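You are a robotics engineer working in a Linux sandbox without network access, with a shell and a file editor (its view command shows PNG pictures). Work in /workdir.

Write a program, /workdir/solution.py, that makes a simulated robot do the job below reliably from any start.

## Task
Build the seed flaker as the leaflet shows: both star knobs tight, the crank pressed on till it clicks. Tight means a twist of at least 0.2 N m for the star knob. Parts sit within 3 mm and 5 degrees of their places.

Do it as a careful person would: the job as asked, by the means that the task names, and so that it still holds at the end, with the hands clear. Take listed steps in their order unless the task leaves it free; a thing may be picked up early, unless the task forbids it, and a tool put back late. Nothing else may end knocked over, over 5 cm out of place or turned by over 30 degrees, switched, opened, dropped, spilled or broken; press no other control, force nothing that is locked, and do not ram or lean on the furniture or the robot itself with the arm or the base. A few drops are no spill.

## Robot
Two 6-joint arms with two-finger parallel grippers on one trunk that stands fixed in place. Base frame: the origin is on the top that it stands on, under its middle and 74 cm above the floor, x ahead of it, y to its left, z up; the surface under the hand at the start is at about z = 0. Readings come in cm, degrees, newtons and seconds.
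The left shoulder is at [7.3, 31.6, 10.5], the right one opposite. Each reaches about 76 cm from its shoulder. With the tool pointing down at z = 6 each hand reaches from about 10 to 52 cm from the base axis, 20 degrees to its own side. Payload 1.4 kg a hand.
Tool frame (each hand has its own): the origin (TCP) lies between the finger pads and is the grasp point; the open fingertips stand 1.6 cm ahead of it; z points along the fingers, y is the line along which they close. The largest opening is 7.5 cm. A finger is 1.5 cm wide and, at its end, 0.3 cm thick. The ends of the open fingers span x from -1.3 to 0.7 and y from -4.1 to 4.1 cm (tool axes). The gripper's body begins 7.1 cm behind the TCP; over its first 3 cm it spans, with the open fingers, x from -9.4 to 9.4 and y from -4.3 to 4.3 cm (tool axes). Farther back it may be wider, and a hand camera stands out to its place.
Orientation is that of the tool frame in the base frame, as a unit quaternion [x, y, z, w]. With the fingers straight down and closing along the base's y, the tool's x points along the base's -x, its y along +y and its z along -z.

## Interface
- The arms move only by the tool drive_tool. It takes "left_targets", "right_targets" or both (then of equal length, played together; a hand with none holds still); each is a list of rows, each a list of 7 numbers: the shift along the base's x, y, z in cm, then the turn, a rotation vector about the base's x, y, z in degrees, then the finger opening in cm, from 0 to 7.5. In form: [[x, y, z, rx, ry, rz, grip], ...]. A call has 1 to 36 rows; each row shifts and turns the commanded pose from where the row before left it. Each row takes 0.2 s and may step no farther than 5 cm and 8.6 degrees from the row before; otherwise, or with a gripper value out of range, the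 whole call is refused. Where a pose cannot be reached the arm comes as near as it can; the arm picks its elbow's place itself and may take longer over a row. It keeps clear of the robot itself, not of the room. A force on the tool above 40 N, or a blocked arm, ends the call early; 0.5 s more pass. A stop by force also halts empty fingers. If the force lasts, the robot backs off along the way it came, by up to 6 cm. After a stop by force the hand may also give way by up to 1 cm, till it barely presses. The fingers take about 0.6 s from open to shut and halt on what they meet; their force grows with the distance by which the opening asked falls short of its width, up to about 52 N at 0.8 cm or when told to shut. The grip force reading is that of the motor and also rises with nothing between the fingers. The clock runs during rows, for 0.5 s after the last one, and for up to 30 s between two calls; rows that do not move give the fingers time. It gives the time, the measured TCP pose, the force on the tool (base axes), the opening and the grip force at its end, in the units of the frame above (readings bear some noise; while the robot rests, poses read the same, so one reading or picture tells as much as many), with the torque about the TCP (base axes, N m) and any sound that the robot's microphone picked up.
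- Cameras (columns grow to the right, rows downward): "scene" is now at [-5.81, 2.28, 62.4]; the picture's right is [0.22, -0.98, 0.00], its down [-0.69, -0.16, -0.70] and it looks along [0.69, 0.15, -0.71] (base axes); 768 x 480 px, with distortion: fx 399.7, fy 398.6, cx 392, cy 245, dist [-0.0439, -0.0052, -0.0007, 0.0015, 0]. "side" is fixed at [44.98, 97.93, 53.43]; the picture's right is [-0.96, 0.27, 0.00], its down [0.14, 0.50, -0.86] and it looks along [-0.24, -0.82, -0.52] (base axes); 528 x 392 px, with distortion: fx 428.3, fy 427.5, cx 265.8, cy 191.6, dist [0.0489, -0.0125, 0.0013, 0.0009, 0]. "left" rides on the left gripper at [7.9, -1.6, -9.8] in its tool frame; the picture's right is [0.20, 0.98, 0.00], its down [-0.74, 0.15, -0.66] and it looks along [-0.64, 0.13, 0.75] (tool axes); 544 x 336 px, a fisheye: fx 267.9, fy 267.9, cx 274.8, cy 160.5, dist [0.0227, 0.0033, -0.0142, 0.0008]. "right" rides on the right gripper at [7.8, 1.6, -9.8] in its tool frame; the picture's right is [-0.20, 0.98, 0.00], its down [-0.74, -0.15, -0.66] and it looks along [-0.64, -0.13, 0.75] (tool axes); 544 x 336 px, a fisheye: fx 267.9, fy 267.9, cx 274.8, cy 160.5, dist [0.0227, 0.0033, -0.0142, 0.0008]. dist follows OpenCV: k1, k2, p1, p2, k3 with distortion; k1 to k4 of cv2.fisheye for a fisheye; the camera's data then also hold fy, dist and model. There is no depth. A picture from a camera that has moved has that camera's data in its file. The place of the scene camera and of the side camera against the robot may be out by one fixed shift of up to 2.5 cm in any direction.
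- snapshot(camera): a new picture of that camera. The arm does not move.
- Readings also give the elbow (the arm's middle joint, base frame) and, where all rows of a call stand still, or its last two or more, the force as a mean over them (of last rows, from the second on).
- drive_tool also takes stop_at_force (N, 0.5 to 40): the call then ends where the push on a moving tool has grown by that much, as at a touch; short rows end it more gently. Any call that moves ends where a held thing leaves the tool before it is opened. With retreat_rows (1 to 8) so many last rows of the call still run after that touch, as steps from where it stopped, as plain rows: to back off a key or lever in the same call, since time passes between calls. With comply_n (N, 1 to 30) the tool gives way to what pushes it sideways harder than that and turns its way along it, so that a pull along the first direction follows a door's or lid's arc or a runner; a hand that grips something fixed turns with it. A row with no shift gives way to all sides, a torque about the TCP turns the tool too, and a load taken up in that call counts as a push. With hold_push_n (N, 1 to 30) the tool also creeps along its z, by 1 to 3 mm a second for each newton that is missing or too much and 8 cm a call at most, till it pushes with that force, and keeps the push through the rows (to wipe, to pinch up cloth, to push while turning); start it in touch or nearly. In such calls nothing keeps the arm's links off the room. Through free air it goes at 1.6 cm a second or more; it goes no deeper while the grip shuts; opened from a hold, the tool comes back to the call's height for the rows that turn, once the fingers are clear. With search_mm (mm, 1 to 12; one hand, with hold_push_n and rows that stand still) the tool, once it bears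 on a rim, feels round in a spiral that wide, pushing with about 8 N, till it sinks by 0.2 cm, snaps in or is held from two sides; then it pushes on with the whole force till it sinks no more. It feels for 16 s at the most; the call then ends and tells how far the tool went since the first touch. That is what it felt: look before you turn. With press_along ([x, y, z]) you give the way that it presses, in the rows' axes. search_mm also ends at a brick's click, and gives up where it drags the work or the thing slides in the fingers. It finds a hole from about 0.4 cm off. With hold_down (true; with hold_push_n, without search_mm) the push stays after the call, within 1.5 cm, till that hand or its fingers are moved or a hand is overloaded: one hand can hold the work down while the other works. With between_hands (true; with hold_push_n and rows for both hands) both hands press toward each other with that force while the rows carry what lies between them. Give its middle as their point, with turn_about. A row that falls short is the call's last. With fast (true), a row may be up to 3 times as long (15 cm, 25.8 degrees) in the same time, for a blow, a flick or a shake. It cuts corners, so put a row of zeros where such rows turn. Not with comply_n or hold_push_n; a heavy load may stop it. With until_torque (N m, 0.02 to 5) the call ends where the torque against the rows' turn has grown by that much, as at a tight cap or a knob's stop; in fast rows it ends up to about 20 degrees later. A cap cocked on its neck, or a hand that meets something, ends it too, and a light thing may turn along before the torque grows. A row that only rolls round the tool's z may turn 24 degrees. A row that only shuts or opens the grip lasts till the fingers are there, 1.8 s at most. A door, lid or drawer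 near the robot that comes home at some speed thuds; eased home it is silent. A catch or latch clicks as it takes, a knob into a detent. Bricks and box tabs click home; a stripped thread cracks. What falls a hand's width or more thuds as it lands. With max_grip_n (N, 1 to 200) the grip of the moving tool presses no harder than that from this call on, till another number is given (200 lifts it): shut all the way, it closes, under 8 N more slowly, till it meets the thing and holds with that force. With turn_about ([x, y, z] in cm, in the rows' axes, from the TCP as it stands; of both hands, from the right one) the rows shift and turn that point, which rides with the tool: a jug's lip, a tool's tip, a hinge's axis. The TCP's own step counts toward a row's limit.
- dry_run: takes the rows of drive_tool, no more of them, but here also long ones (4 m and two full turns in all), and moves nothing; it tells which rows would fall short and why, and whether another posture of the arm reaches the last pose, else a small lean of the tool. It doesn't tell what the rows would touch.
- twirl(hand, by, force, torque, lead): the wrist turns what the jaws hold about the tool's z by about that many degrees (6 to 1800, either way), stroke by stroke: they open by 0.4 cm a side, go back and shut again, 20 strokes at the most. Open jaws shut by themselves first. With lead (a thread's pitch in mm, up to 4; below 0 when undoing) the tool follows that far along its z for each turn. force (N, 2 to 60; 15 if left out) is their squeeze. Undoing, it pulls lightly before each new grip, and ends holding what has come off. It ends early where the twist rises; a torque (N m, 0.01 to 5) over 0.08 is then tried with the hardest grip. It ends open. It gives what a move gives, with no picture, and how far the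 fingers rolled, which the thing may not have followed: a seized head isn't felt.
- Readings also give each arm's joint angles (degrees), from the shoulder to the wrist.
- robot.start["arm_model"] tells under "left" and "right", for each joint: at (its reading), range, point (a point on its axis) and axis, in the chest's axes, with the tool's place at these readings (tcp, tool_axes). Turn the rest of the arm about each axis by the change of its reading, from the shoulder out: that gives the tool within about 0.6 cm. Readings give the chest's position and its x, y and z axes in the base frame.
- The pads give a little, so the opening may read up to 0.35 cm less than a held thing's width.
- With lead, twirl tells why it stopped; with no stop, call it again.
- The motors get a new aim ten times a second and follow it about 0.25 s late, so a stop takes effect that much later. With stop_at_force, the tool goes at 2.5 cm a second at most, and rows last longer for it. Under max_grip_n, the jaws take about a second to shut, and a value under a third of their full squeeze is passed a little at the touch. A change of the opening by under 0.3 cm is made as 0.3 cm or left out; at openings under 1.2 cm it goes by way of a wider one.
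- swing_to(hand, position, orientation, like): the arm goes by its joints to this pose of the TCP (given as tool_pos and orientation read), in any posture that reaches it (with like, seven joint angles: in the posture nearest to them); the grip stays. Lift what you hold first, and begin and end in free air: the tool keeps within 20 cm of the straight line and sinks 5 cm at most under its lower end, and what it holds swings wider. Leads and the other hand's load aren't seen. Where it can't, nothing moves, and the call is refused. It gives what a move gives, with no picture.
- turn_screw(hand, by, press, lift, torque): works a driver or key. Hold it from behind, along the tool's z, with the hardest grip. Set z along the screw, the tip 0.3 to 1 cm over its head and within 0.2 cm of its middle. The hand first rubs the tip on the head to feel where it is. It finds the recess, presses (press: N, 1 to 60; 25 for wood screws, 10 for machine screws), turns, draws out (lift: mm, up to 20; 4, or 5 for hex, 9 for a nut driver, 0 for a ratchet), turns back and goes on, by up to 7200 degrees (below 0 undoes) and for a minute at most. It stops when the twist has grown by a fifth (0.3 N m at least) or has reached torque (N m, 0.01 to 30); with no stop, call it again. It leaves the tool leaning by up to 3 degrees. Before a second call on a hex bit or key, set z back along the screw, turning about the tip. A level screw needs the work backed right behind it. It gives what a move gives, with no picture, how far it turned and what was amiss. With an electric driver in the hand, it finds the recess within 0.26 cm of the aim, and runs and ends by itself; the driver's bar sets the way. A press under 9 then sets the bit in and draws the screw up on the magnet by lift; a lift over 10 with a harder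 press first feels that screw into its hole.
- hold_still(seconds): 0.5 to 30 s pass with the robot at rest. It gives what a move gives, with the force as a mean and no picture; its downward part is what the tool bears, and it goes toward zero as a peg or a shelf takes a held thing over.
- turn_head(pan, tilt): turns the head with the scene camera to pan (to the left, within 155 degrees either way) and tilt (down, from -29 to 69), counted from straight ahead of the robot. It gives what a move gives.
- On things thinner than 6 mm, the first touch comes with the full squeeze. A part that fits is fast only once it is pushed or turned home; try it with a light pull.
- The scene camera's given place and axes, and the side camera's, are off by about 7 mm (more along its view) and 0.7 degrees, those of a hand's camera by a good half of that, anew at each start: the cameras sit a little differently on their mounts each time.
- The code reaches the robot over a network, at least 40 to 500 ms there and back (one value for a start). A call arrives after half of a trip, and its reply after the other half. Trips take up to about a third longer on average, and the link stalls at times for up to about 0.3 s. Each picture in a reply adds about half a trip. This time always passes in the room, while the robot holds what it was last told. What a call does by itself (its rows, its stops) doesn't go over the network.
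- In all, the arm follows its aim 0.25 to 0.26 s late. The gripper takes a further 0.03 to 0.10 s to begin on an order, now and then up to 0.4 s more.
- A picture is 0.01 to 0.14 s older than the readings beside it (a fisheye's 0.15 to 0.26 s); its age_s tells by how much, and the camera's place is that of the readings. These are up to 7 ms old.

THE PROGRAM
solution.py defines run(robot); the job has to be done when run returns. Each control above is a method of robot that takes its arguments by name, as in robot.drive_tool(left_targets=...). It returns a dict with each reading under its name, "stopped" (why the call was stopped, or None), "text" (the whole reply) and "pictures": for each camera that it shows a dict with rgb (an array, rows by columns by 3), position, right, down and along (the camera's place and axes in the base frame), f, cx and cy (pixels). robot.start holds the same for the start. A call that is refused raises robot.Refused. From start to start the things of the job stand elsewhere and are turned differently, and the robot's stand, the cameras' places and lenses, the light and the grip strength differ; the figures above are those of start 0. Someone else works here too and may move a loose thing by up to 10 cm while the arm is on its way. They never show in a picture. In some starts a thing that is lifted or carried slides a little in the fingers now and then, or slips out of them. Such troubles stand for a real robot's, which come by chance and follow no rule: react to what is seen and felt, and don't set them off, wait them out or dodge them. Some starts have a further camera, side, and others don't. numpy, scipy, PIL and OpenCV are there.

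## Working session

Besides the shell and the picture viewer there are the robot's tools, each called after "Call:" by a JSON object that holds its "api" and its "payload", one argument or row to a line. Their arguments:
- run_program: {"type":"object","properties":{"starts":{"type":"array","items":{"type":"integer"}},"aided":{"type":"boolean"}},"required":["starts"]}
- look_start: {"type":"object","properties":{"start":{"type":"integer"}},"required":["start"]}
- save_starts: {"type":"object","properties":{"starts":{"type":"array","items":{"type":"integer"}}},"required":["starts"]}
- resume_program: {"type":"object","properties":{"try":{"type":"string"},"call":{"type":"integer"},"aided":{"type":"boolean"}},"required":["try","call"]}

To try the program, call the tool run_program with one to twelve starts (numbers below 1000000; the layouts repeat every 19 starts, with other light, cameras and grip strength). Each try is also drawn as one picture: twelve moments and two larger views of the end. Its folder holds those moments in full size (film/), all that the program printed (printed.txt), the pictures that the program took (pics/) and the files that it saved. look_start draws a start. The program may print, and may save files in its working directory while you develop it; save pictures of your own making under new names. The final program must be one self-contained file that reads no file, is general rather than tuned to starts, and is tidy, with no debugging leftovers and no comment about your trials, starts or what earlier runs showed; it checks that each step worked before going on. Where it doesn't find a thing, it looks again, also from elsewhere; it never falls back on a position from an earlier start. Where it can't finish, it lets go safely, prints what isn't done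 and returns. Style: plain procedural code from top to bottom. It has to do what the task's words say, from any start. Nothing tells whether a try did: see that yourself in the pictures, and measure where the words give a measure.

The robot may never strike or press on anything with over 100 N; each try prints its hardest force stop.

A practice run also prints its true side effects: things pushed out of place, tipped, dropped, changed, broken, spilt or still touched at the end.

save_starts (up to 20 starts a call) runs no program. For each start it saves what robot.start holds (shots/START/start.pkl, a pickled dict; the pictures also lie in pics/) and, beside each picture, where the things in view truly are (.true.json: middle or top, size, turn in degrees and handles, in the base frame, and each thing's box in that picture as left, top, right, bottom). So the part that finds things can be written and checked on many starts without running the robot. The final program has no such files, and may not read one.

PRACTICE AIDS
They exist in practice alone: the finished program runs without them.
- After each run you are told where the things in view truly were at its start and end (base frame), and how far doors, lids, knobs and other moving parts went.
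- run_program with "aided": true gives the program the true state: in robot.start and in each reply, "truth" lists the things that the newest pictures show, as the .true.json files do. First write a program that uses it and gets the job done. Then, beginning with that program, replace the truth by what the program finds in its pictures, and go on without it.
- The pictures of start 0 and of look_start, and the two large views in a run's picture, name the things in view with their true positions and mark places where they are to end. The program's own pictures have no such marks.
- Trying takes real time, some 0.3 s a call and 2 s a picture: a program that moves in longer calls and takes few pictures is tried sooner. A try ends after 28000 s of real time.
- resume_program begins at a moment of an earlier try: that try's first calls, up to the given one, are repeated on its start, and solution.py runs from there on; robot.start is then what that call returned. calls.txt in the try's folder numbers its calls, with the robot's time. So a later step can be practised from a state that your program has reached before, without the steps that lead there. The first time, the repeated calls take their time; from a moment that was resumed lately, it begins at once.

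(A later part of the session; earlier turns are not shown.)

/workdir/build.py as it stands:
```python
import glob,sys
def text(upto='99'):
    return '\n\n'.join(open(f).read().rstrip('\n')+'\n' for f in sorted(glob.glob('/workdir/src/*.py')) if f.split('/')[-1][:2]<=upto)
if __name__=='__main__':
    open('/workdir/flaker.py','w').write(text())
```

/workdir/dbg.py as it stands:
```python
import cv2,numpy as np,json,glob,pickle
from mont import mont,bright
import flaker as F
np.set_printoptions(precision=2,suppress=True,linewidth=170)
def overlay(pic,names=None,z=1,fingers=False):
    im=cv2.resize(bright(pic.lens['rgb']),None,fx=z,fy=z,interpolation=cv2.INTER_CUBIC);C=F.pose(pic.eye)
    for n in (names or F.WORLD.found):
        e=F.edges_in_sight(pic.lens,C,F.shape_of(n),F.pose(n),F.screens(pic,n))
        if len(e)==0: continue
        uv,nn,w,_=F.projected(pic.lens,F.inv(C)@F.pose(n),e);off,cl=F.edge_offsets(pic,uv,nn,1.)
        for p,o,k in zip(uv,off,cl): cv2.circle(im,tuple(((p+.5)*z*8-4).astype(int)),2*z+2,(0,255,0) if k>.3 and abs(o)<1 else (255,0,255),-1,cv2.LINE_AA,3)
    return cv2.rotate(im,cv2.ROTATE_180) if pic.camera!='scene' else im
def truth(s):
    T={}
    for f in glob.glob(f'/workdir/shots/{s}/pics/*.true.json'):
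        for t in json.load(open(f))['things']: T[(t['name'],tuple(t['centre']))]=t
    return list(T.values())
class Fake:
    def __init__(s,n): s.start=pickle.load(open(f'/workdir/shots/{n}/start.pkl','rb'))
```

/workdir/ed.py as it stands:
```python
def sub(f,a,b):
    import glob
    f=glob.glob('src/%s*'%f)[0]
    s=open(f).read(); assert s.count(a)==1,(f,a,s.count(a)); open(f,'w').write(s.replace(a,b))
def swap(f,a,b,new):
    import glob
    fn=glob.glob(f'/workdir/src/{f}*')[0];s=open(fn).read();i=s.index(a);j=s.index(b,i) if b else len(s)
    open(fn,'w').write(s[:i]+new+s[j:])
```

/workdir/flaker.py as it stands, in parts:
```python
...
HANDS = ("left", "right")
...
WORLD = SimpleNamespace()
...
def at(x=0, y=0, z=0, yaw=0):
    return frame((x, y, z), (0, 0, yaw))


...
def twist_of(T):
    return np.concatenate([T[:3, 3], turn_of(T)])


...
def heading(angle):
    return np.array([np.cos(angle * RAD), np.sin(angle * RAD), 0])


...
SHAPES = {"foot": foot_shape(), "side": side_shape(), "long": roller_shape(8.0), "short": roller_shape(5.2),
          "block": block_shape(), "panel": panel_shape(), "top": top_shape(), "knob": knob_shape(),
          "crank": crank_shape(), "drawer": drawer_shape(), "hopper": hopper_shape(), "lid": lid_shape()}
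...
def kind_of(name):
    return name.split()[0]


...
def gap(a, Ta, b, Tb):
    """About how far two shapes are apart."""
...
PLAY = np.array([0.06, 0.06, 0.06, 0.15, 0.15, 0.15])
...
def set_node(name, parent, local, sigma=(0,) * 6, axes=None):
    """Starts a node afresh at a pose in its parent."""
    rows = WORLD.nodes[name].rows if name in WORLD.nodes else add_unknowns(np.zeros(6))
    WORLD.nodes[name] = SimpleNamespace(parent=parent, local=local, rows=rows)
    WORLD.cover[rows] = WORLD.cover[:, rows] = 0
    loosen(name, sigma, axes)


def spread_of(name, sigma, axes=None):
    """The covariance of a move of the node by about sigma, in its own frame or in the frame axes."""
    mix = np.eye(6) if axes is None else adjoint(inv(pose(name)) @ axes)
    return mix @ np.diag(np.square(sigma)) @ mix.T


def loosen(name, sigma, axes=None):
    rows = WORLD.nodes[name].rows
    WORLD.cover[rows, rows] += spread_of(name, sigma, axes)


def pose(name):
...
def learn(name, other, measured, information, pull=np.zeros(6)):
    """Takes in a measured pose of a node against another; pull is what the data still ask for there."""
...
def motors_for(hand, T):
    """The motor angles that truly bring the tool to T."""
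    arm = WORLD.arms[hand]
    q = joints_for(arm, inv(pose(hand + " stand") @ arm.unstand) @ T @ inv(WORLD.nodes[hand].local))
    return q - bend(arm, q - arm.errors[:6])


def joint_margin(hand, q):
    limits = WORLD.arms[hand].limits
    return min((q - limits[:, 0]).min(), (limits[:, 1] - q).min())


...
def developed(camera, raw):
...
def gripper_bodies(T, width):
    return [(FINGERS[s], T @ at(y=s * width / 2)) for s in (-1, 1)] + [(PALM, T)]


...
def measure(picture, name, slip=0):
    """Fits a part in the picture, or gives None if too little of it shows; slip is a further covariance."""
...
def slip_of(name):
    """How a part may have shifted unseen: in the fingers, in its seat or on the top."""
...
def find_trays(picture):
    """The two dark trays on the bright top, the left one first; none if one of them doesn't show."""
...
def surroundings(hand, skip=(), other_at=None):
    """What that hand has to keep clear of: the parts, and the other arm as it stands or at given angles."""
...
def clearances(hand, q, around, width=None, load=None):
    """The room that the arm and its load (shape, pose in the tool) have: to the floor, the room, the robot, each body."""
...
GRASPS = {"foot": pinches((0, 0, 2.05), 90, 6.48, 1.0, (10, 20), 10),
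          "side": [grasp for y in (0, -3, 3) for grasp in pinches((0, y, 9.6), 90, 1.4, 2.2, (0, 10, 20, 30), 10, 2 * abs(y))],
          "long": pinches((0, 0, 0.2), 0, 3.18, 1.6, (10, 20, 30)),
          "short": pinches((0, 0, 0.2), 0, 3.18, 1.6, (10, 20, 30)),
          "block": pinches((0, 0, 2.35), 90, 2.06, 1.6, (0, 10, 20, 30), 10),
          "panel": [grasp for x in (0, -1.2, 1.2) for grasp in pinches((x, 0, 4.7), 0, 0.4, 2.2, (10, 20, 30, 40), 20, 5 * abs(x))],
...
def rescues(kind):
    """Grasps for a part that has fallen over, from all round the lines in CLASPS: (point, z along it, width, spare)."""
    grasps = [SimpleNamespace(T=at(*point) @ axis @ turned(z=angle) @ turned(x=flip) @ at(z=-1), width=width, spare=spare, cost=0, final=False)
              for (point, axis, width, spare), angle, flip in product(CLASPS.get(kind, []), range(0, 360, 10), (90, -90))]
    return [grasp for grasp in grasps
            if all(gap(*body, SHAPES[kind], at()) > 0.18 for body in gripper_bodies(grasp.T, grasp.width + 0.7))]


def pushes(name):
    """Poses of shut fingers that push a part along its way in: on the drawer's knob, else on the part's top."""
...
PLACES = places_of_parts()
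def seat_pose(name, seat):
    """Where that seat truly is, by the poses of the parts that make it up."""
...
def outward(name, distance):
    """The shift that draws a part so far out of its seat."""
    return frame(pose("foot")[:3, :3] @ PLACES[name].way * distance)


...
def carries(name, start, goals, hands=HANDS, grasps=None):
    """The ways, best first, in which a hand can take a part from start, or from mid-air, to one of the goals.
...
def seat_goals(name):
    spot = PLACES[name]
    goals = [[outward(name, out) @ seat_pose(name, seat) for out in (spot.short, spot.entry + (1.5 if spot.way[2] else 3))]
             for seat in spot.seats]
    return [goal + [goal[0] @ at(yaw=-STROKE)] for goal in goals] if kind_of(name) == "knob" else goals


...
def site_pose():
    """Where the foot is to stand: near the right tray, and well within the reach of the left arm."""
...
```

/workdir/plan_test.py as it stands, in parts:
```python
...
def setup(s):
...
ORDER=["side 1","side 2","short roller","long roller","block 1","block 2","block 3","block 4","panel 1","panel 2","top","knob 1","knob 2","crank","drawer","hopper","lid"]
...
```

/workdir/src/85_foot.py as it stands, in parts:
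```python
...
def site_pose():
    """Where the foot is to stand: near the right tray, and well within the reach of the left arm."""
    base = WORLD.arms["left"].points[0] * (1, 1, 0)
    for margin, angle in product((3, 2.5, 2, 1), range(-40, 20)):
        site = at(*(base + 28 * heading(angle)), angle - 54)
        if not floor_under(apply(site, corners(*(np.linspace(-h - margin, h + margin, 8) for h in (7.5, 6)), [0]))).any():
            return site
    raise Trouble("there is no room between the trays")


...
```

```bash
cd /workdir && cat > t19.py <<'E'
from plan_test import *
np.set_printoptions(precision=1,suppress=True,linewidth=170)
for s in (0,4,7,17):
    setup(s);WORLD.trays=find_trays(developed('scene',WORLD.robot.start['pictures']['scene']))
    set_node('foot',None,site_pose())
    for n in ORDER[:14]: WORLD.seats[n]=PLACES[n].seats[0];set_node(n,'foot',WORLD.seats[n])
    n='drawer';G=[outward(n,o)@seat_pose(n,PLACES[n].seats[0]) for o in (4.4,11,12.6)]
    for h in HANDS:
        ar=surroundings(h,[n],[])
        for i,g in enumerate(GRASPS[n]):
            qs=[motors_for(h,T@g.T) for T in G]
            if min(joint_margin(h,q) for q in qs)>-5: print(s,h,i,'x%.1f'%g.T[0,3],g.T[:3,2],'margin',np.array([joint_margin(h,q) for q in qs]),'elbow',np.array([q[2] for q in qs]),'self',np.array([clearances(h,q,ar,1.8)[2] for q in qs]),'rest %.1f'%clearances(h,qs[0],ar,1.8)[3:].min())
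E
python3 t19.py
```

```text
0 left 0 x-1.6 [ 0.  0. -1.] margin [26.  24.7 24.4] elbow [123.6 129.3 130.1] self [ 1.6 -3.5 -3.5] rest 0.1
0 left 1 x-1.9 [ 0.3  0.  -1. ] margin [33.4 31.7 31.4] elbow [131.9 137.9 138.8] self [ 1.4 -4.7 -5.4] rest 0.1
0 left 2 x-2.1 [ 0.5  0.  -0.9] margin [35.1 28.7 27.7] elbow [139.9 146.3 147.3] self [ 0.7 -5.  -6.4] rest 0.1
0 left 6 x1.6 [ 0.  0. -1.] margin [26.4 26.  25.9] elbow [118.1 123.6 124.4] self [ 1.7 -0.5 -0.5] rest 0.1
0 left 7 x1.3 [ 0.3  0.  -1. ] margin [36.1 35.5 35.4] elbow [128.  133.9 134.7] self [ 1.5 -2.3 -2.3] rest 0.1
0 left 8 x1.1 [ 0.5  0.  -0.9] margin [37.2 30.9 29.9] elbow [137.8 144.1 145.1] self [ 1.3 -4.8 -5.1] rest 0.0
0 right 4 x-1.3 [-0.3  0.  -1. ] margin [22.  26.7 27.4] elbow [53.6 63.6 65.1] self [4.5 4.1 3.4] rest 0.1
0 right 5 x-1.1 [-0.5  0.  -0.9] margin [49.1 52.8 53.4] elbow [82.4 89.8 91. ] self [4.5 4.5 3.7] rest 0.0
0 right 9 x1.6 [-0.  0. -1.] margin [-3.7  4.6  5.6] elbow [27.7 45.5 47.7] self [4.5 3.2 2.3] rest 0.1
0 right 10 x1.9 [-0.3  0.  -1. ] margin [27.8 31.5 32.1] elbow [68.2 76.4 77.8] self [4.5 4.5 3.8] rest 0.1
0 right 11 x2.1 [-0.5  0.  -0.9] margin [51.8 55.2 55.8] elbow [ 91.8  98.9 100.1] self [4.5 4.5 3.7] rest 0.1
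4 left 0 x-1.6 [ 0.  0. -1.] margin [26.  24.7 24.4] elbow [123.6 129.3 130.1] self [ 1.6 -3.5 -3.5] rest 0.1
4 left 1 x-1.9 [ 0.3  0.  -1. ] margin [33.4 31.7 31.3] elbow [131.9 137.9 138.8] self [ 1.4 -4.7 -5.4] rest 0.1
4 left 2 x-2.1 [ 0.5  0.  -0.9] margin [35.1 28.7 27.7] elbow [139.9 146.3 147.3] self [ 0.7 -5.  -6.4] rest 0.1
4 left 6 x1.6 [ 0.  0. -1.] margin [26.4 26.  25.9] elbow [118.1 123.6 124.4] self [ 1.7 -0.5 -0.5] rest 0.1
4 left 7 x1.3 [ 0.3  0.  -1. ] margin [36.1 35.5 35.4] elbow [128.  133.8 134.7] self [ 1.5 -2.3 -2.3] rest 0.1
4 left 8 x1.1 [ 0.5  0.  -0.9] margin [37.3 30.9 29.9] elbow [137.7 144.1 145.1] self [ 1.3 -4.8 -5.1] rest 0.0
4 right 5 x-1.1 [-0.5  0.  -0.9] margin [27.5 43.7 45.5] elbow [55.5 75.  78.5] self [4.5 4.5 4.5] rest 0.0
4 right 10 x1.9 [-0.3  0.  -1. ] margin [ 3.8 23.3 25.2] elbow [31.8 60.3 64.5] self [4.5 4.5 4.5] rest 0.1
4 right 11 x2.1 [-0.5  0.  -0.9] margin [37.6 46.2 47.8] elbow [66.7 84.1 87.4] self [4.5 4.5 4.5] rest 0.1
7 left 0 x-1.6 [ 0.  0. -1.] margin [26.  24.6 24.4] elbow [123.6 129.3 130.1] self [ 1.6 -3.5 -3.5] rest 0.1
7 left 1 x-1.9 [ 0.3  0.  -1. ] margin [33.4 31.7 31.3] elbow [131.9 137.9 138.8] self [ 1.4 -4.7 -5.4] rest 0.1
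7 left 2 x-2.1 [ 0.5  0.  -0.9] margin [35.2 28.7 27.7] elbow [139.8 146.3 147.3] self [ 0.7 -5.  -6.4] rest 0.1
7 left 6 x1.6 [ 0.  0. -1.] margin [26.4 26.  25.8] elbow [118.1 123.6 124.4] self [ 1.7 -0.5 -0.5] rest 0.1
7 left 7 x1.3 [ 0.3  0.  -1. ] margin [36.  35.5 35.3] elbow [128.  133.8 134.7] self [ 1.5 -2.3 -2.3] rest 0.1
7 left 8 x1.1 [ 0.5  0.  -0.9] margin [37.3 30.9 29.9] elbow [137.7 144.1 145.1] self [ 1.3 -4.8 -5.1] rest 0.0
7 right 5 x-1.1 [-0.5  0.  -0.9] margin [15.7 39.9 42.1] elbow [43.7 69.3 73.6] self [4.5 4.5 4.5] rest 0.0
7 right 11 x2.1 [-0.5  0.  -0.9] margin [28.8 42.4 44.4] elbow [56.8 78.3 82.4] self [4.5 4.5 4.5] rest 0.1
17 left 0 x-1.6 [ 0.  0. -1.] margin [26.  24.7 24.4] elbow [123.6 129.3 130.1] self [ 1.6 -3.5 -3.5] rest 0.1
17 left 1 x-1.9 [ 0.3  0.  -1. ] margin [33.4 31.7 31.3] elbow [131.9 137.9 138.8] self [ 1.4 -4.7 -5.4] rest 0.1
17 left 2 x-2.1 [ 0.5  0.  -0.9] margin [35.2 28.7 27.7] elbow [139.8 146.3 147.3] self [ 0.7 -5.  -6.4] rest 0.1
17 left 6 x1.6 [ 0.  0. -1.] margin [26.4 26.  25.8] elbow [118.  123.6 124.4] self [ 1.7 -0.5 -0.5] rest 0.1
17 left 7 x1.3 [ 0.3  0.  -1. ] margin [36.  35.5 35.3] elbow [128.  133.8 134.7] self [ 1.5 -2.3 -2.3] rest 0.1
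17 left 8 x1.1 [ 0.5  0.  -0.9] margin [37.3 30.9 29.9] elbow [137.7 144.1 145.1] self [ 1.3 -4.8 -5.1] rest 0.0
```

```bash
cd /workdir && cat > t19.py <<'E'
from plan_test import *
np.set_printoptions(precision=1,suppress=True,linewidth=170)
s=7
for dist,dy in ((28,-54),(29,-54),(30,-54),(28,-50),(29,-50),(29,-46),(30,-50),(30,-58),(31,-54)):
    setup(s);WORLD.trays=find_trays(developed('scene',WORLD.robot.start['pictures']['scene']))
    for n in ORDER: WORLD.found.discard(n)
    site=at(*(np.array([6,30,0])+dist*heading(-14)),-14+dy);set_node('foot',None,site);out=[]
    for n in ORDER:
        G=seat_goals(n);ms=[]
        for h,g,i in carries(n,None,G,['left']):
            qs=[motors_for(h,T@g.T) for T in G[i]];ms.append((min(joint_margin(h,q) for q in qs),g.cost))
        out.append('%s:%d/%.0f'%(n[:2],len(ms),max([m for m,c in ms if c<2.1],default=-1)))
        if n=='drawer': out.append('self%.1f'%clearances('left',motors_for('left',G[0][1]@GRASPS[n][6].T),surroundings('left',[n],[]),1.8)[2])
        WORLD.seats[n]=PLACES[n].seats[0];set_node(n,'foot',WORLD.seats[n]);WORLD.found.add(n)
    print(dist,dy,' '.join(out))
E
python3 t19.py
```

```text
28 -54 si:12/32 si:12/29 sh:12/35 lo:6/38 bl:6/27 bl:6/25 bl:6/24 bl:6/22 pa:18/14 pa:18/16 to:24/26 kn:48/8 kn:36/10 cr:26/46 dr:0/-1 self-0.5 ho:240/32 li:72/27
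29 -54 si:12/32 si:11/30 sh:12/35 lo:6/39 bl:6/28 bl:6/25 bl:6/25 bl:6/23 pa:18/15 pa:18/17 to:24/26 kn:48/8 kn:24/10 cr:25/46 dr:1/26 self0.1 ho:240/33 li:72/28
30 -54 si:12/33 si:11/30 sh:12/36 lo:6/41 bl:6/28 bl:6/25 bl:6/25 bl:6/23 pa:18/15 pa:18/18 to:24/27 kn:48/8 kn:24/10 cr:24/47 dr:1/26 self0.7 ho:240/34 li:84/28
28 -50 si:12/30 si:12/28 sh:12/36 lo:6/39 bl:6/26 bl:6/23 bl:6/22 bl:6/20 pa:18/17 pa:18/19 to:24/24 kn:36/8 kn:36/11 cr:27/44 dr:1/26 self1.0 ho:252/32 li:84/26
29 -50 si:12/31 si:11/28 sh:12/37 lo:6/40 bl:6/26 bl:6/23 bl:6/23 bl:6/21 pa:18/18 pa:18/20 to:24/25 kn:36/8 kn:36/11 cr:27/44 dr:1/26 self1.7 ho:252/33 li:84/27
29 -46 si:12/29 si:11/26 sh:12/38 lo:6/42 bl:6/25 bl:6/22 bl:6/21 bl:6/19 pa:18/20 pa:20/24 to:24/23 kn:36/9 kn:36/10 cr:30/41 dr:3/38 self3.2 ho:240/32 li:84/26
30 -50 si:12/31 si:11/28 sh:12/37 lo:6/42 bl:6/27 bl:6/23 bl:6/24 bl:6/21 pa:18/18 pa:18/21 to:24/25 kn:36/8 kn:24/10 cr:27/45 dr:2/38 self2.3 ho:252/33 li:84/28
30 -58 si:12/34 si:11/32 sh:12/34 lo:6/40 bl:6/30 bl:6/27 bl:6/27 bl:6/25 pa:14/12 pa:18/15 to:24/28 kn:48/9 kn:24/9 cr:22/48 dr:0/-1 self-1.0 ho:252/34 li:72/29
31 -54 si:12/33 si:11/30 sh:12/36 lo:6/42 bl:6/29 bl:6/25 bl:6/26 bl:6/23 pa:18/15 pa:18/19 to:24/27 kn:36/8 kn:24/9 cr:23/47 dr:1/26 self1.3 ho:240/34 li:84/29
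```

```bash
cd /workdir && sed -i 's/angle - 54)/angle - 48)/' src/85_foot.py && python3 build.py && python3 plan_test.py 'range(19)' | cut -c1-200
```

```text
0 [41. 20. 85.] [ 30.  16. -79.] 5 si:l22|si:l20|sh:l24|lo:l29|bl:l9|bl:l15|bl:l8|bl:l7|pa:l13|pa:l15|to:l14|kn*:l8|kn*:l10|cr:l15|dr:r27|pushllllllrrr|ho*:l18|li:l25
1 [ 40.  27. -74.] [ 33.  23. -62.] 1 si:l22|si:l20|sh:l17|lo:l37|bl:l9|bl:l15|bl:l8|bl:l7|pa:l13|pa:l15|to:l14|kn:l8|kn*:l10|cr:l15|dr*:l26|pushllllllrrr|ho:l30|li:l15
2 [40. 17. 80.] [ 30.  16. -77.] 5 si:l22|si:l20|sh:l24|lo:l29|bl:l9|bl:l15|bl:l8|bl*:l13|pa:l13|pa:l15|to:l14|kn*:l8|kn*:l10|cr:l15|dr:r25|pushllllllrrr|ho*:l18|li:l25
3 [  41.   26. -145.] [ 33.  21. -66.] 6 si:l22|si:l20|sh:l24|lo:l29|bl:l9|bl:l15|bl:l8|bl:l13|pa:l13|pa:l15|to:l14|kn:l8|kn*:l10|cr:l15|dr*:l26|pushllllllrrr|ho*:l18|li:l15
4 [40. 23. 81.] [ 33.  22. -64.] 5 si:l22|si:l20|sh:l24|lo:l29|bl:l9|bl:l15|bl:l8|bl:l7|pa:l13|pa:l15|to:l14|kn:l8|kn*:l10|cr:l15|dr*:l26|pushllllllrrr|ho*:l18|li:l15
5 [  41.   15. -165.] [ 31.  17. -75.] 6 si:l22|si:l20|sh:l17|lo:l29|bl:l9|bl:l15|bl:l8|bl:l7|pa:l13|pa:l15|to:l14|kn*:l8|kn*:l10|cr:l15|dr:r23|pushllllllrrr|ho*:l18|li:l25
6 [  33.   28. -175.] [ 33.  22. -64.] 6 si:l15|si:l13|sh:l24|lo:l37|bl:l9|bl:l15|bl:l8|bl*!:l13|pa:l13|pa:l9|to:l14|kn:l8|kn*:l10|cr:l15|dr*:l26|pushllllllrrr|ho:l15|li:l15
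7 [  40.   24. -174.] [ 33.  24. -61.] 6 si:l22|si:l20|sh:l17|lo:l37|bl:l9|bl:l15|bl:l8|bl:l13|pa:l13|pa:l15|to:l14|kn:l8|kn*:l10|cr:l15|dr*:l26|pushllllllrr|ho*:l18|li:l15
8 [  35.   23. -108.] [ 33.  25. -59.] 6 si:l15|si:l13|sh:l17|lo:l37|bl:l9|bl:l15|bl:l8|bl*!:l13|pa:l13|pa:l9|to:l14|kn:l8|kn*:l10|cr:l15|dr*:l26|pushllllllrr|ho*:l18|li:l15
9 [39. 22. 95.] [ 30.  16. -79.] 5 si:l22|si:l20|sh:l24|lo:l29|bl:l9|bl:l7|bl:l8|bl:l7|pa:l13|pa:l15|to:l16|kn*:l8|kn*!:l10|cr:l15|dr:r27|pushllllllrrr|ho*:l18|li:l25
10 [ 41.  18. 106.] [ 31.  17. -75.] 5 si:l22|si:l20|sh:l17|lo:l29|bl:l9|bl:l7|bl:l8|bl:l7|pa:l13|pa:l15|to:l16|kn*:l8|kn*:l10|cr:l15|dr:r23|pushllllllrrr|ho*:l18|li:l25
11 [ 36.  22. -97.] [ 32.  19. -72.] 6 si:l22|si:l20|sh:l17|lo:l37|bl:l9|bl:l15|bl:l8|bl*:l13|pa:l13|pa:l15|to:l14|kn*:l8|kn*:l10|cr:l15|dr:r42|pushllllllrrr|ho*:l18|li:l25
12 [ 41.  19. -86.] [ 32.  19. -72.] 1 si:l22|si:l20|sh:l17|lo:l37|bl:l9|bl:l15|bl:l8|bl*:l13|pa:l13|pa:l15|to:l14|kn*:l8|kn*:l10|cr:l15|dr*:l26|pushllllllrrr|ho*:l18|li:l25
13 [ 38.  22. 179.] [ 31.  18. -74.] 6 si:l22|si:l20|sh:l17|lo:l37|bl:l9|bl:l15|bl:l8|bl:l7|pa:l13|pa:l15|to:l14|kn*:l8|kn*!:l10|cr:l15|dr:r22|pushllllllrrr|ho*:l18|li:l25
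14 [41. 26. 19.] [ 33.  22. -65.] 5 si:l22|si:l20|sh:l24|lo:l29|bl:l9|bl:l15|bl:l8|bl:l13|pa:l13|pa:l15|to:l14|kn:l8|kn*:l10|cr:l15|dr:r33|pushllllllrrr|ho*:l18|li:l15
15 [ 36.  25. 128.] [ 33.  24. -61.] 5 si:l15|si:l13|sh:l17|lo:l37|bl:l9|bl:l15|bl:l8|bl:l13|pa:l13|pa:l15|to:l14|kn:l8|kn*:l10|cr:l15|dr*:l26|pushllllllrr|ho*:l18|li:l15
16 [  39.   22. -102.] [ 30.  16. -77.] 6 si:l22|si:l20|sh:l24|lo:l29|bl:l9|bl:l15|bl:l8|bl:l7|pa:l13|pa:l15|to:l14|kn*:l8|kn*:l10|cr:l15|dr:r25|pushllllllrrr|ho*:l18|li:l25
17 [  39.   31. -102.] [ 34.  29. -50.] 6 si:l29|si:l20|sh:l17|lo:l37|bl:l9|bl:l15|bl:l8|bl:l13|pa:l13|pa:l21|to:l14|kn:l8|kn:l10|cr:l15|dr*:l26|pushllllllrrrrr|ho*:l18|li:l15
18 [ 36.  24. -70.] [ 33.  24. -60.] 1 si:l15|si:l13|sh:l17|lo:l36|bl:l9|bl:l15|bl:l8|bl:l7|pa:l13|pa:l9|to:l14|kn:l8|kn*:l10|cr:l15|dr*:l26|pushllllllrr|ho:l31|li:l15
```

```bash
cd /workdir && for d in runs/03[69]_start*; do echo "$d $(grep -h "line drawer\|entered drawer\|seated drawer" $d/log.txt | awk '{printf "%s ", $2 == "line" ? "L" : $2 " " $4}') $(grep -B3 "entered drawer" $d/log.txt | grep -o "[a-z]*_targets" | tail -1)"; done; cat > t20.py <<'E'
from plan_test import *
np.set_printoptions(precision=1,suppress=True,linewidth=170)
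for s,n in ((6,'block 4'),(8,'block 4'),(9,'knob 2'),(13,'knob 2')):
    setup(s);WORLD.trays=find_trays(developed('scene',WORLD.robot.start['pictures']['scene']));set_node('foot',None,site_pose())
    for m in ORDER[:ORDER.index(n)]: WORLD.seats[m]=PLACES[m].seats[0];set_node(m,'foot',WORLD.seats[m])
    print(s,n,twist_of(pose(n)),len(list(carries(n,pose(n),[[(P:=pose(n))]]))),len(list(carries(n,(P:=pose(n)),[[P]],grasps=rescues(kind_of(n))))))
    for h in HANDS:
        ar=surroundings(h,[n],[])
        for i,g in enumerate(GRASPS[kind_of(n)]):
            q=motors_for(h,pose(n)@g.T)
            if joint_margin(h,q)>0 and i<10: c=clearances(h,q,ar,g.width+g.spare);print('  ',h,i,q,c[:3],c[3:].min().round(1))
E
python3 t20.py
```

```text
runs/036_start2 L entered -2.21 L entered -1.81 L entered -1.75 L entered -1.70 L entered -1.75 L entered -1.69 L entered -1.63 L entered -1.68 L entered -1.70 L L L entered 0.40 seated [None,  right_targets
runs/036_start3  
runs/036_start4 L L L L L L L L entered -0.07 L L entered -0.11 L L entered -0.11 L L entered -0.08 L L L L entered 0.11 L L L entered -0.11 L L L L entered -0.09 L L L L L entered -0.11 L L entered -0.11 L L L L entered -0.11 L L L entered -0.09 L L L L L entered -0.08 L entered -0.06 L L L L L entered -0.08 L L entered -0.05 L L entered -0.03 L L L L entered -0.08 L L entered -0.03 L L entered 0.03 L L entered -0.02 L L L entered -0.05 L L entered -0.06 L L entered -0.02 L L entered -0.09 L L entered -0.05 L L L entered -0.04 L L L entered -0.10 L L L L L entered -0.08 L L L entered -0.03 L L L L entered 0.68 seated [np.True_,  right_targets
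runs/036_start5  
runs/036_start7 L entered 0.49 seated [np.True_,  right_targets
runs/036_start9  
runs/039_start19 L L L entered 0.69 seated [np.True_,  right_targets
runs/039_start20 L entered -1.84 L L entered 0.75 seated [np.True_,  left_targets
runs/039_start21 L L L entered -0.08 L L entered -0.09 L L L L entered -0.02 L L entered 0.60 seated [np.True_,  right_targets
runs/039_start22 L L L L L entered 0.69 seated [np.True_,  right_targets
runs/039_start23 L L L entered 0.65  left_targets
runs/039_start24 L L L entered 0.82 seated [np.True_,  right_targets
6 block 4 [ 21.5  41.3   0.4   0.    0.  -91. ] 0 11
   left 0 [-29.4  -6.3 129.6  55.4  90.  -30.4] [ 1.8  4.5 -0. ] 4.5
   left 1 [-33.9 -15.3 135.8  49.9  84.3 -34.5] [ 1.7  4.5 -0.2] 4.5
   left 2 [-39.8 -23.8 141.8  45.2  77.1 -39. ] [ 1.6  4.5 -0.3] 4.5
   left 3 [-47.3 -31.3 147.5  41.4  68.1 -44.2] [ 1.5  4.5 -0.5] 4.5
8 block 4 [ 21.7  41.    0.4   0.    0.  -87. ] 0 9
   left 0 [-29.2  -5.9 129.3  55.3  90.  -26.2] [ 1.8  4.5 -1.3] 4.5
   left 1 [-33.1 -15.3 135.8  49.5  85.  -29.7] [ 1.7  4.5 -1.5] 4.5
   left 2 [-38.3 -24.5 142.3  44.3  78.6 -33.6] [ 1.6  4.5 -1.6] 4.5
   left 3 [-45.1 -33.  148.5  40.   70.4 -38. ] [ 1.5  4.5 -1.8] 4.5
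9 knob 2 [ 35.4 -20.    0.4   0.    0.   68. ] 0 0
   right 0 [ 20.5  11.6 112.4  47.5  82.6 -47.1] [0.3 3.4 4.5] -0.3
   right 1 [ 21.   11.6 112.3  52.2  80.3 -76.8] [0.3 3.5 4.5] -0.3
   right 2 [  21.    11.6  112.3   57.4   80.4 -107.2] [0.3 4.  4.5] -0.3
   right 6 [ 17.9   8.2 116.7  43.1  77.8 -49. ] [0.3 2.6 4.5] -0.3
   right 7 [ 17.6  10.7 113.4  51.6  74.2 -80. ] [0.3 2.8 4.5] -0.3
   right 8 [  17.7   13.6  109.8   60.7   75.  -111.1] [0.3 3.2 4.5] -0.3
13 knob 2 [ 35.3 -19.3   0.4   0.    0.  -71. ] 0 0
   right 0 [ 17.8  11.9 112.   54.2 100.   88.7] [0.3 4.5 4.5] -0.1
   right 1 [ 18.1  11.9 112.1  49.2  98.6  58.7] [0.3 4.5 4.5] -0.6
   right 2 [ 18.9  11.9 112.1  45.6  95.   29.5] [0.3 4.5 4.5] -0.6
   right 3 [ 20.   12.  112.1  44.2  90.2   1. ] [0.3 4.5 4.5] -0.5
   right 4 [ 21.2  11.9 112.1  45.4  85.4 -27.5] [0.3 4.1 4.5] -0.3
   right 5 [ 22.1  11.9 112.1  48.9  81.6 -56.5] [0.3 3.4 4.5] -0.1
   right 6 [ 21.2  12.1 111.7  55.2 106.   92.3] [0.3 4.5 4.5] -0.2
   right 7 [ 21.1   9.3 115.2  46.2 104.1  61.2] [0.3 4.5 4.5] -0.8
   right 8 [ 20.7   7.4 117.8  39.4  98.3  30.7] [0.3 4.5 4.5] -0.5
   right 9 [ 20.1   6.7 118.8  36.8  90.3   1.1] [0.3 4.5 4.5] -0.6
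```

```bash
cd /workdir && W=260 ./lg 039_start21 656 704 | grep -v ' [lr][0-9]*} .*) $' | grep -v "arrived" | cut -c1-230
```

```text
657 at drawer [-0.14 0.17 -0.02 -0.17 -0.1 -0.34] 0.91
663 pic right |drawer q0.81 c0.88 s4 a40 |foot q0.66 c0.83 s5 a21 |foot wide q0.69 c0.81 s1 a21 |side 2 q0.67 c0.82 s1 a18 |side 2 wide q0.78 c0.84 s1 a13 |top q0.90 c0.87 s2 a5 |side 1 q0.56 c0.87 s2 a4 
666 pic left |foot q0.59 c0.94 s2 a19 |foot wide q0.75 c0.92 s1 a16 |side 1 q0.77 c0.95 s3 a18 |top q0.85 c0.97 s1 a22 |drawer q0.80 c0.94 s7 a25 
669 pic left |foot q0.68 c0.96 s2 a17 |foot wide q0.68 c0.96 s0 a17 |side 1 q0.50 c0.76 s1 a15 BAD |side 1 wide q0.71 c0.79 s1 a7 |top q0.79 c0.96 s3 a5 |side 2 q0.80 c0.87 s1 a6 |drawer q0.80 c0.85 s4 a25 
670 pic right |drawer q0.81 c0.88 s0 a40 |foot q0.64 c0.74 s5 a17 |foot wide q0.68 c0.76 s0 a17 |side 2 q0.50 c0.82 s1 a13 BAD |side 1 q0.50 c0.65 s1 a4 BAD
670 line drawer 0.47 [0.98 0. 0.02] [0.98 1.05 0.28] [1. 1. 1. 1. 1. 1.]
671 line drawer 0.38 [ 0.5 0. -0.95] [1.04 1.15 0.1 ] [ True True True True True True]
672 line drawer 0.31 [ 0.06 0. -0.15] [0.29 0.17 0.29] [ True True True True True True]
673 entered drawer -0.08 [ 0.7 0. -0.69] [0.66 0.36 0.47 1.74 2.5 2.68]
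674 pic left |foot q0.66 c0.96 s0 a17 |foot wide q0.70 c0.96 s0 a17 |side 1 q0.47 c0.88 s4 a14 BAD |top q0.80 c0.96 s0 a5 |side 2 q0.87 c0.87 s1 a12 |drawer q0.75 c0.81 s3 a24 
676 pic left |foot q0.64 c0.96 s0 a17 |foot wide q0.68 c0.96 s0 a17 |side 1 q0.53 c0.86 s4 a14 BAD |top q0.91 c0.96 s0 a5 |side 2 q0.88 c0.87 s0 a13 |drawer q0.75 c0.84 s17 a22 
678 pic left |foot q0.64 c0.96 s0 a17 |foot wide q0.68 c0.96 s0 a17 |side 1 q0.57 c0.80 s5 a14 |top q0.92 c0.95 s0 a5 |side 2 q0.90 c0.87 s0 a12 |drawer q0.60 c0.85 s11 a25 |drawer wide q0.86 c0.83 s2 a24 
679 pic right |drawer q0.81 c0.88 s3 a40 |foot q0.61 c0.74 s1 a20 |foot wide q0.61 c0.74 s0 a19 |side 2 q0.59 c0.82 s0 a14 |side 1 q0.75 c0.64 s1 a3 
679 line drawer 0.57 [-1.3 0. 1.52] [1.53 1. 1.18] [1. 1. 1. 1. 1. 1.]
680 line drawer 0.33 [-0.62 0. 0.02] [0.62 0.34 0.25] [ True True True True True True]
681 entered drawer -0.09 [ 0.41 0. -1.58] [0.58 0.33 0.44 1.95 2.73 2.48]
682 pic left |foot q0.61 c0.96 s0 a17 |foot wide q0.68 c0.96 s0 a19 |side 1 q0.56 c0.80 s3 a13 |top q0.93 c0.95 s0 a6 |side 2 q0.88 c0.87 s0 a12 |drawer q0.74 c0.83 s3 a21 
685 pic left |foot q0.60 c0.88 s1 a18 |foot wide q0.69 c0.88 s1 a18 |side 1 q0.69 c0.95 s7 a19 |side 1 wide q0.78 c0.96 s7 a19 |top q0.84 c0.92 s1 a9 |side 2 q0.65 c0.60 s0 a5 |drawer q0.45 c0.92 s3 a30 BAD |drawer wide q0.84 c0.8
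687 pic left |foot q0.63 c0.96 s0 a18 |foot wide q0.70 c0.96 s0 a18 |side 1 q0.71 c0.94 s2 a19 |side 1 wide q0.78 c0.95 s3 a19 |top q0.85 c0.90 s0 a9 |side 2 q0.66 c0.60 s0 a5 |drawer q0.49 c0.85 s4 a25 BAD |drawer wide q0.82 c0.9
688 pic right |drawer q0.80 c0.88 s22 a40 |foot q0.65 c0.75 s0 a19 |foot wide q0.65 c0.74 s0 a19 |side 2 q0.55 c0.81 s0 a13 |side 1 q0.95 c0.65 s0 a3 
688 line drawer 0.49 [-2.07 0. 0.41] [2.07 1.96 0.79] [1. 1. 1. 1. 1. 1.]
689 line drawer 0.26 [-0.98 0. 0.87] [0.98 0.93 0.37] [ True True True True True True]
690 line drawer 0.38 [ 0.1 0. -0.89] [1. 0.99 0.58] [ True True True True True True]
691 line drawer 0.33 [ 0.65 0. -0.1 ] [0.65 0.14 0.6 ] [ True True True True True True]
692 entered drawer -0.02 [ 1.28 0. -1.39] [0.56 0.34 0.42 1.85 2.69 2.32]
693 pic left |foot q0.63 c0.96 s0 a17 |foot wide q0.66 c0.96 s0 a17 |side 1 q0.74 c0.90 s2 a19 |top q0.84 c0.97 s0 a9 |side 2 q0.79 c0.60 s0 a4 |drawer q0.83 c0.86 s2 a26 
695 pic left |foot q0.64 c0.88 s0 a18 |foot wide q0.71 c0.88 s0 a18 |side 1 q0.74 c0.96 s1 a19 |top q0.85 c0.97 s0 a9 |side 2 q0.65 c0.60 s0 a5 |drawer q0.77 c0.88 s28 a26 
697 pic left |foot q0.66 c0.96 s0 a17 |foot wide q0.68 c0.96 s0 a17 |side 1 q0.74 c0.93 s0 a19 |top q0.84 c0.97 s0 a9 |side 2 q0.63 c0.60 s0 a5 |drawer q0.46 c0.86 s1 a24 BAD |drawer wide q0.84 c0.88 s3 a29 
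698 pic right |drawer q0.80 c0.88 s4 a40 |foot q0.63 c0.77 s1 a19 |foot wide q0.63 c0.79 s0 a19 |side 2 q0.53 c0.82 s0 a13 BAD |side 1 q0.90 c0.65 s0 a3 
698 line drawer 0.43 [-3.04 0. 0.46] [3.04 0.58 2.43] [1. 1. 1. 1. 1. 1.]
699 line drawer 0.30 [-0.11 0. 0.09] [0.11 0.54 0.48] [ True True True True True True]
700 entered drawer 0.60 [-0.28 0. -0.4 ] [0.51 0.3 0.37 1.75 2.58 2.22]
701 home drawer (np.float64(4.488830359289613), array([[0.06, 0. , 0.04],
704 pic right |top q0.83 c0.90 s7 a22 |foot q0.68 c0.54 s2 a16 |foot wide q0.69 c0.54 s0 a16 |side 2 q0.58 c0.85 s1 a17 |side 2 wide q0.65 c0.85 s1 a16 |drawer q0.68 c0.60 s3 a32 |drawer wide q0.70 c0.59 s2 a32 
```

```bash
cd /workdir && python3 - <<'E'
from ed import sub,swap
sub('50','np.vstack([balls, links[:4] + (0, 0, 0, 1.6)])','np.vstack([balls, links[:4]])')
swap('40','''    fit, holder = measure(picture, name), WORLD''','''    if fit is not None and fit.good:
        learn(name''','''    fit, holder = measure(picture, name), WORLD.nodes[name].parent
    remote = holder in HANDS and holder != picture.camera
    loose, slip = (holder, (4 * PLAY, pose(holder))) if remote else (name, slip_of(name))
    if fit is not None and fit.amount > (15 if remote or name in WORLD.seats else 6) and (fit.quality < 0.72 or not fit.good):
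        wide = measure(picture, name, spread_of(name, *slip))
        if wide is not None and wide.good and wide.quality > fit.quality + 0.12 and wide.amount > 0.7 * fit.amount:
            loosen(loose, *slip)
            fit = wide
''')
sub('80','''        loosen(name, (0.04, 0.04, 0.04, 0.5, 0.5, 0.5))
''','''        loosen(name, (0.04, 0.04, 0.04, 0.5, 0.5, 0.5))
        loosen(hand, 1.5 * PLAY)
''')
sub('80','''        grasp.cost += 4
''','')
sub('70','''                options.append((grasp.cost - 0.5 * taking - putting, hand, grasp, i))''','''                options.append((grasp.cost + whim - 0.5 * taking - putting, hand, grasp, i))''')
sub('70','''        taking = 1
''','''        taking, whim = 1, WORLD.dice.uniform(0, WORLD.mishaps)
''')
sub('70','''the one where it is let go first.
''','''the one where it is let go first.
    The more often a step has gone wrong, the more the order is left to chance.
''')
sub('70','cost=WORLD.dice.uniform(0, 0.5))','cost=0)')
sub('30','adrift=set(), ','adrift=set(), mishaps=0, ')
sub('90','''        try:
            if attempt:''','''        WORLD.mishaps = attempt
        try:
            if attempt:''')
E
python3 build.py; cat > t19.py <<'E'
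from plan_test import *
np.set_printoptions(precision=1,suppress=True,linewidth=170)
for s in (0,17):
    setup(s);WORLD.trays=find_trays(developed('scene',WORLD.robot.start['pictures']['scene']))
    set_node('foot',None,site_pose())
    for n in ORDER[:15]: WORLD.seats[n]=PLACES[n].seats[0];set_node(n,'foot',WORLD.seats[n])
    n='drawer';G=[outward(n,o)@seat_pose(n,PLACES[n].seats[0]) for o in (0,6.9)];P=pushes(n);L=list(product((20, 30), (0, 180), (-25, -12, 0, 15)))
    for h,g,_ in carries(n,None,[G],grasps=P):
        ar=surroundings(h,[n],[]);qs=[motors_for(h,T@g.T) for T in G]
        print(s,h,L[[id(p) for p in P].index(id(g))],'margin',np.array([joint_margin(h,q) for q in qs]),'self',np.array([clearances(h,q,ar,0)[2] for q in qs]),'rest %.1f'%clearances(h,qs[0],ar,0)[3:].min(),'%.1f'%min(gap(*b,SHAPES[n],at()) for b in gripper_bodies(g.T,0)))
E
python3 t19.py
```

```text
0 left (20, 0, -12) margin [27.4 22.3] self [3.6 3.1] rest 0.8 0.1
0 left (20, 0, 0) margin [37.7 31.5] self [1.8 1.7] rest 1.2 0.1
0 left (30, 0, -12) margin [29.6 21.6] self [3.9 3.3] rest 1.3 0.2
0 left (30, 0, 0) margin [40.8 31.2] self [1.8 1.7] rest 1.1 0.2
0 left (30, 0, -25) margin [17.  11.1] self [4.5 4. ] rest 0.9 0.2
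0 left (20, 0, -25) margin [15.9 12.1] self [4.5 3.7] rest 0.7 0.1
0 right (30, 180, 15) margin [53.9 51.7] self [4.5 1.1] rest 1.0 0.1
0 right (20, 180, 15) margin [44.4 45.1] self [4.5 2.8] rest 0.8 0.1
0 right (30, 180, 0) margin [27.7 25.5] self [3.2 0.1] rest 1.1 0.1
17 left (20, 0, -12) margin [27.4 22.3] self [3.7 3.1] rest 0.8 0.1
17 left (20, 0, 0) margin [37.6 31.5] self [1.8 1.7] rest 1.2 0.1
17 left (30, 0, -12) margin [29.5 21.5] self [4.  3.3] rest 1.3 0.2
17 left (30, 0, 0) margin [40.8 31.1] self [1.8 1.7] rest 1.1 0.2
17 left (30, 0, -25) margin [16.9 11.1] self [4.5 4. ] rest 0.9 0.2
17 left (20, 0, -25) margin [15.8 12.1] self [4.5 3.7] rest 0.7 0.1
17 right (30, 180, 15) margin [32.8 56.4] self [4.5 4.5] rest 1.0 0.1
17 right (30, 0, -25) margin [10.9  8.3] self [4.5 4.5] rest 0.9 0.2
17 right (20, 0, -25) margin [10.   7.3] self [4.5 4.5] rest 0.7 0.1
17 right (30, 0, -12) margin [7.6 4.4] self [4.5 4.5] rest 1.2 0.2
17 right (20, 0, -12) margin [6.9 3.7] self [4.5 4.5] rest 0.8 0.1
```

```bash
cd /workdir && sed -i 's/(0, 180), (-25, -12, 0, 15))/(0, 180), (-22, -12, 15))/' src/70_places.py && sed -i "s/vars(WORLD).setdefault('adrift',set())/[vars(WORLD).setdefault(k,v) for k,v in dict(adrift=set(),begun={},mishaps=0).items()]/" mk && ./mk 039_start24 knob_1 "for a in WORLD.arms.values(): a.limits[2,0]=28
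        go('knob 2','crank','drawer','hopper','lid')"; python3 -m pyflakes flaker.py 2>/dev/null | head
```

```text
runs/039_start24 479
```

Call:
{"api": "resume_program", "payload": {
  "try": "runs/039_start24",
  "call": 479
}}

```text
start 24: the program ran to its end; ended at 1945 s after 310 calls; force stops 0; side effects: none; picture: runs/040_start24/film.png
truly, at the start (base frame, cm): flaker foot middle [40.6, 15.4, 1.3], turned -165.0 degrees; flaker side middle [43.4, 45.9, 7.0], turned -88.0 degrees; guard panel middle [40.5, 55.5, 3.4], turned -88.0 degrees; bearing block middle [31.9, 44.0, 1.9], turned -88.0 degrees; bearing block middle [25.9, 43.7, 1.9], turned -88.0 degrees; flaker side middle [43.6, 39.4, 7.0], turned 92.0 degrees; guard panel middle [46.0, 55.7, 3.4], turned -88.0 degrees; bearing block middle [32.1, 38.2, 1.9], turned -88.0 degrees; bearing block middle [26.1, 38.0, 1.9], turned -88.0 degrees; long roller middle [26.5, -4.4, 2.0], turned 0.0 degrees; short roller middle [33.2, -3.0, 2.0], turned 0.0 degrees; flaker top middle [29.1, 54.4, 1.9], turned -88.0 degrees; seed hopper middle [48.3, -21.1, 3.9], turned 158.0 degrees; hopper lid middle [34.8, -22.0, 2.1], turned -90.0 degrees; flake drawer middle [44.4, -11.0, 2.2], turned -90.0 degrees; star knob middle [26.0, -17.5, 1.2], turned -90.0 degrees
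truly, at the end (base frame, cm): flaker foot middle [29.7, 17.4, 1.3], turned -80.0 degrees; flaker side middle [28.9, 21.3, 7.6], turned -80.0 degrees; guard panel middle [33.5, 18.0, 9.4], turned 100.0 degrees; bearing block middle [28.8, 13.1, 10.9], turned -80.0 degrees; bearing block middle [27.3, 21.1, 10.9], turned -80.0 degrees; flaker side middle [30.4, 13.4, 7.6], turned 100.0 degrees; guard panel middle [25.8, 16.7, 9.4], turned 100.0 degrees; bearing block middle [32.1, 13.7, 10.9], turned -81.0 degrees; bearing block middle [30.6, 21.6, 10.9], turned -81.0 degrees; long roller middle [28.3, 15.6, 9.0], turned -170.0 degrees; short roller middle [31.3, 17.6, 9.0], turned 10.0 degrees; flaker top middle [29.6, 17.4, 13.0], turned -79.0 degrees; seed hopper middle [29.7, 17.3, 16.2], turned -162.0 degrees; hopper lid middle [29.8, 17.3, 20.7], turned -81.0 degrees; flake drawer middle [28.5, 17.3, 4.4], turned -80.0 degrees; star knob middle [28.9, 21.4, 14.3], turned -20.0 degrees
```

```bash
cd /workdir; W=120 ./lg 040 | grep "TROUBLE\|CHECK\|twist\|entered\|pushed\|set down\|seated" | cut -c1-90 | sed 's/^[0-9]* twist//' | tr '\n' ';' | cut -c1-2500; ./full
```

```text
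488 set down knob 2 [ 0.03 0.07 0.03 -0.12 -0.01 -0.06];506 entered knob 2 0.20 [ 0.34 -0.23 0. ] [0.47 0.42 0.43 4.78 4.67 7.08]; -34 0.09; -38 0.18; -39 0.17; -41 0.16; -42 0.20; -44 0.24; -45 0.18; -47 0.19; -48 0.19; -50 0.16; -51 0.18; -53 0.19; -54 0.20; -56 0.22; -57 0.19; -59 0.24; -60 0.18; -62 0.17; -63 0.23; -65 0.19; -66 0.22; -68 0.23; -69 0.23; -71 0.25; -72 0.21; -74 0.25; -75 0.24; -77 0.28; -78 0.22; -80 0.20; -81 0.27; -83 0.25; -84 0.24; -86 0.22; -87 0.25; -89 0.28; -90 0.25; -92 0.28; -93 0.23; -95 0.28; -96 0.31; -98 0.19; -99 0.26; -101 0.30; -102 0.34; -104 0.27; -105 0.27; -107 0.26; -108 0.25; -110 0.24; -111 0.37; -27 0.21; -29 0.27; -30 0.33; -32 0.35;658 seated knob 2 [Y, None] [-0.06 0.02 -0.02 -0.07 -0.08 -0. ] [-0.12 0.02 0.02 -0.07 -0.;658 CHECK knob 2;672 entered crank 0.53 [ 0. 0.23 -0.14] [0.25 0.4 0.31 3.79 3.54 2.25];691 CHECK crank;715 entered drawer 0.76 [0.64 0. 0.63] [0.48 0.32 0.39 1.76 2.3 1.99];726 pushed left [0.01 0.07 0.3 1.27 0.36 0.2 ];729 seated drawer [Y, None] [-0.19 -0.04 -0.04 0.25 -0.17 -0.13] [-0.09 0.02 0. 0.25 -0.17;729 CHECK drawer;742 set down hopper [-0.12 0.04 0.25 0.17 -0.1 -0.1 ];760 entered hopper 0.78 [-0.09 0.77 0. ] [0.24 0.26 0.23 1.52 1.4 7.03];765 seated hopper [Y, Y] [ 0.04 -0.06 0. 0.12 -0.07 -0. ] [ 0.1 -0.07 0.08 0.12 -0.07 -0. ;765 CHECK hopper;784 entered lid 0.65 [0.67 1.31 0. ] [0.24 0.29 0.22 2.14 2.16 8.84];789 seated lid [Y, Y] [ 0.04 -0.02 0.02 -0.01 0.02 -0. ] [ 0.15 -0.04 0.09 -0.01 0.02 -0. ;789 CHECK lid;
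```

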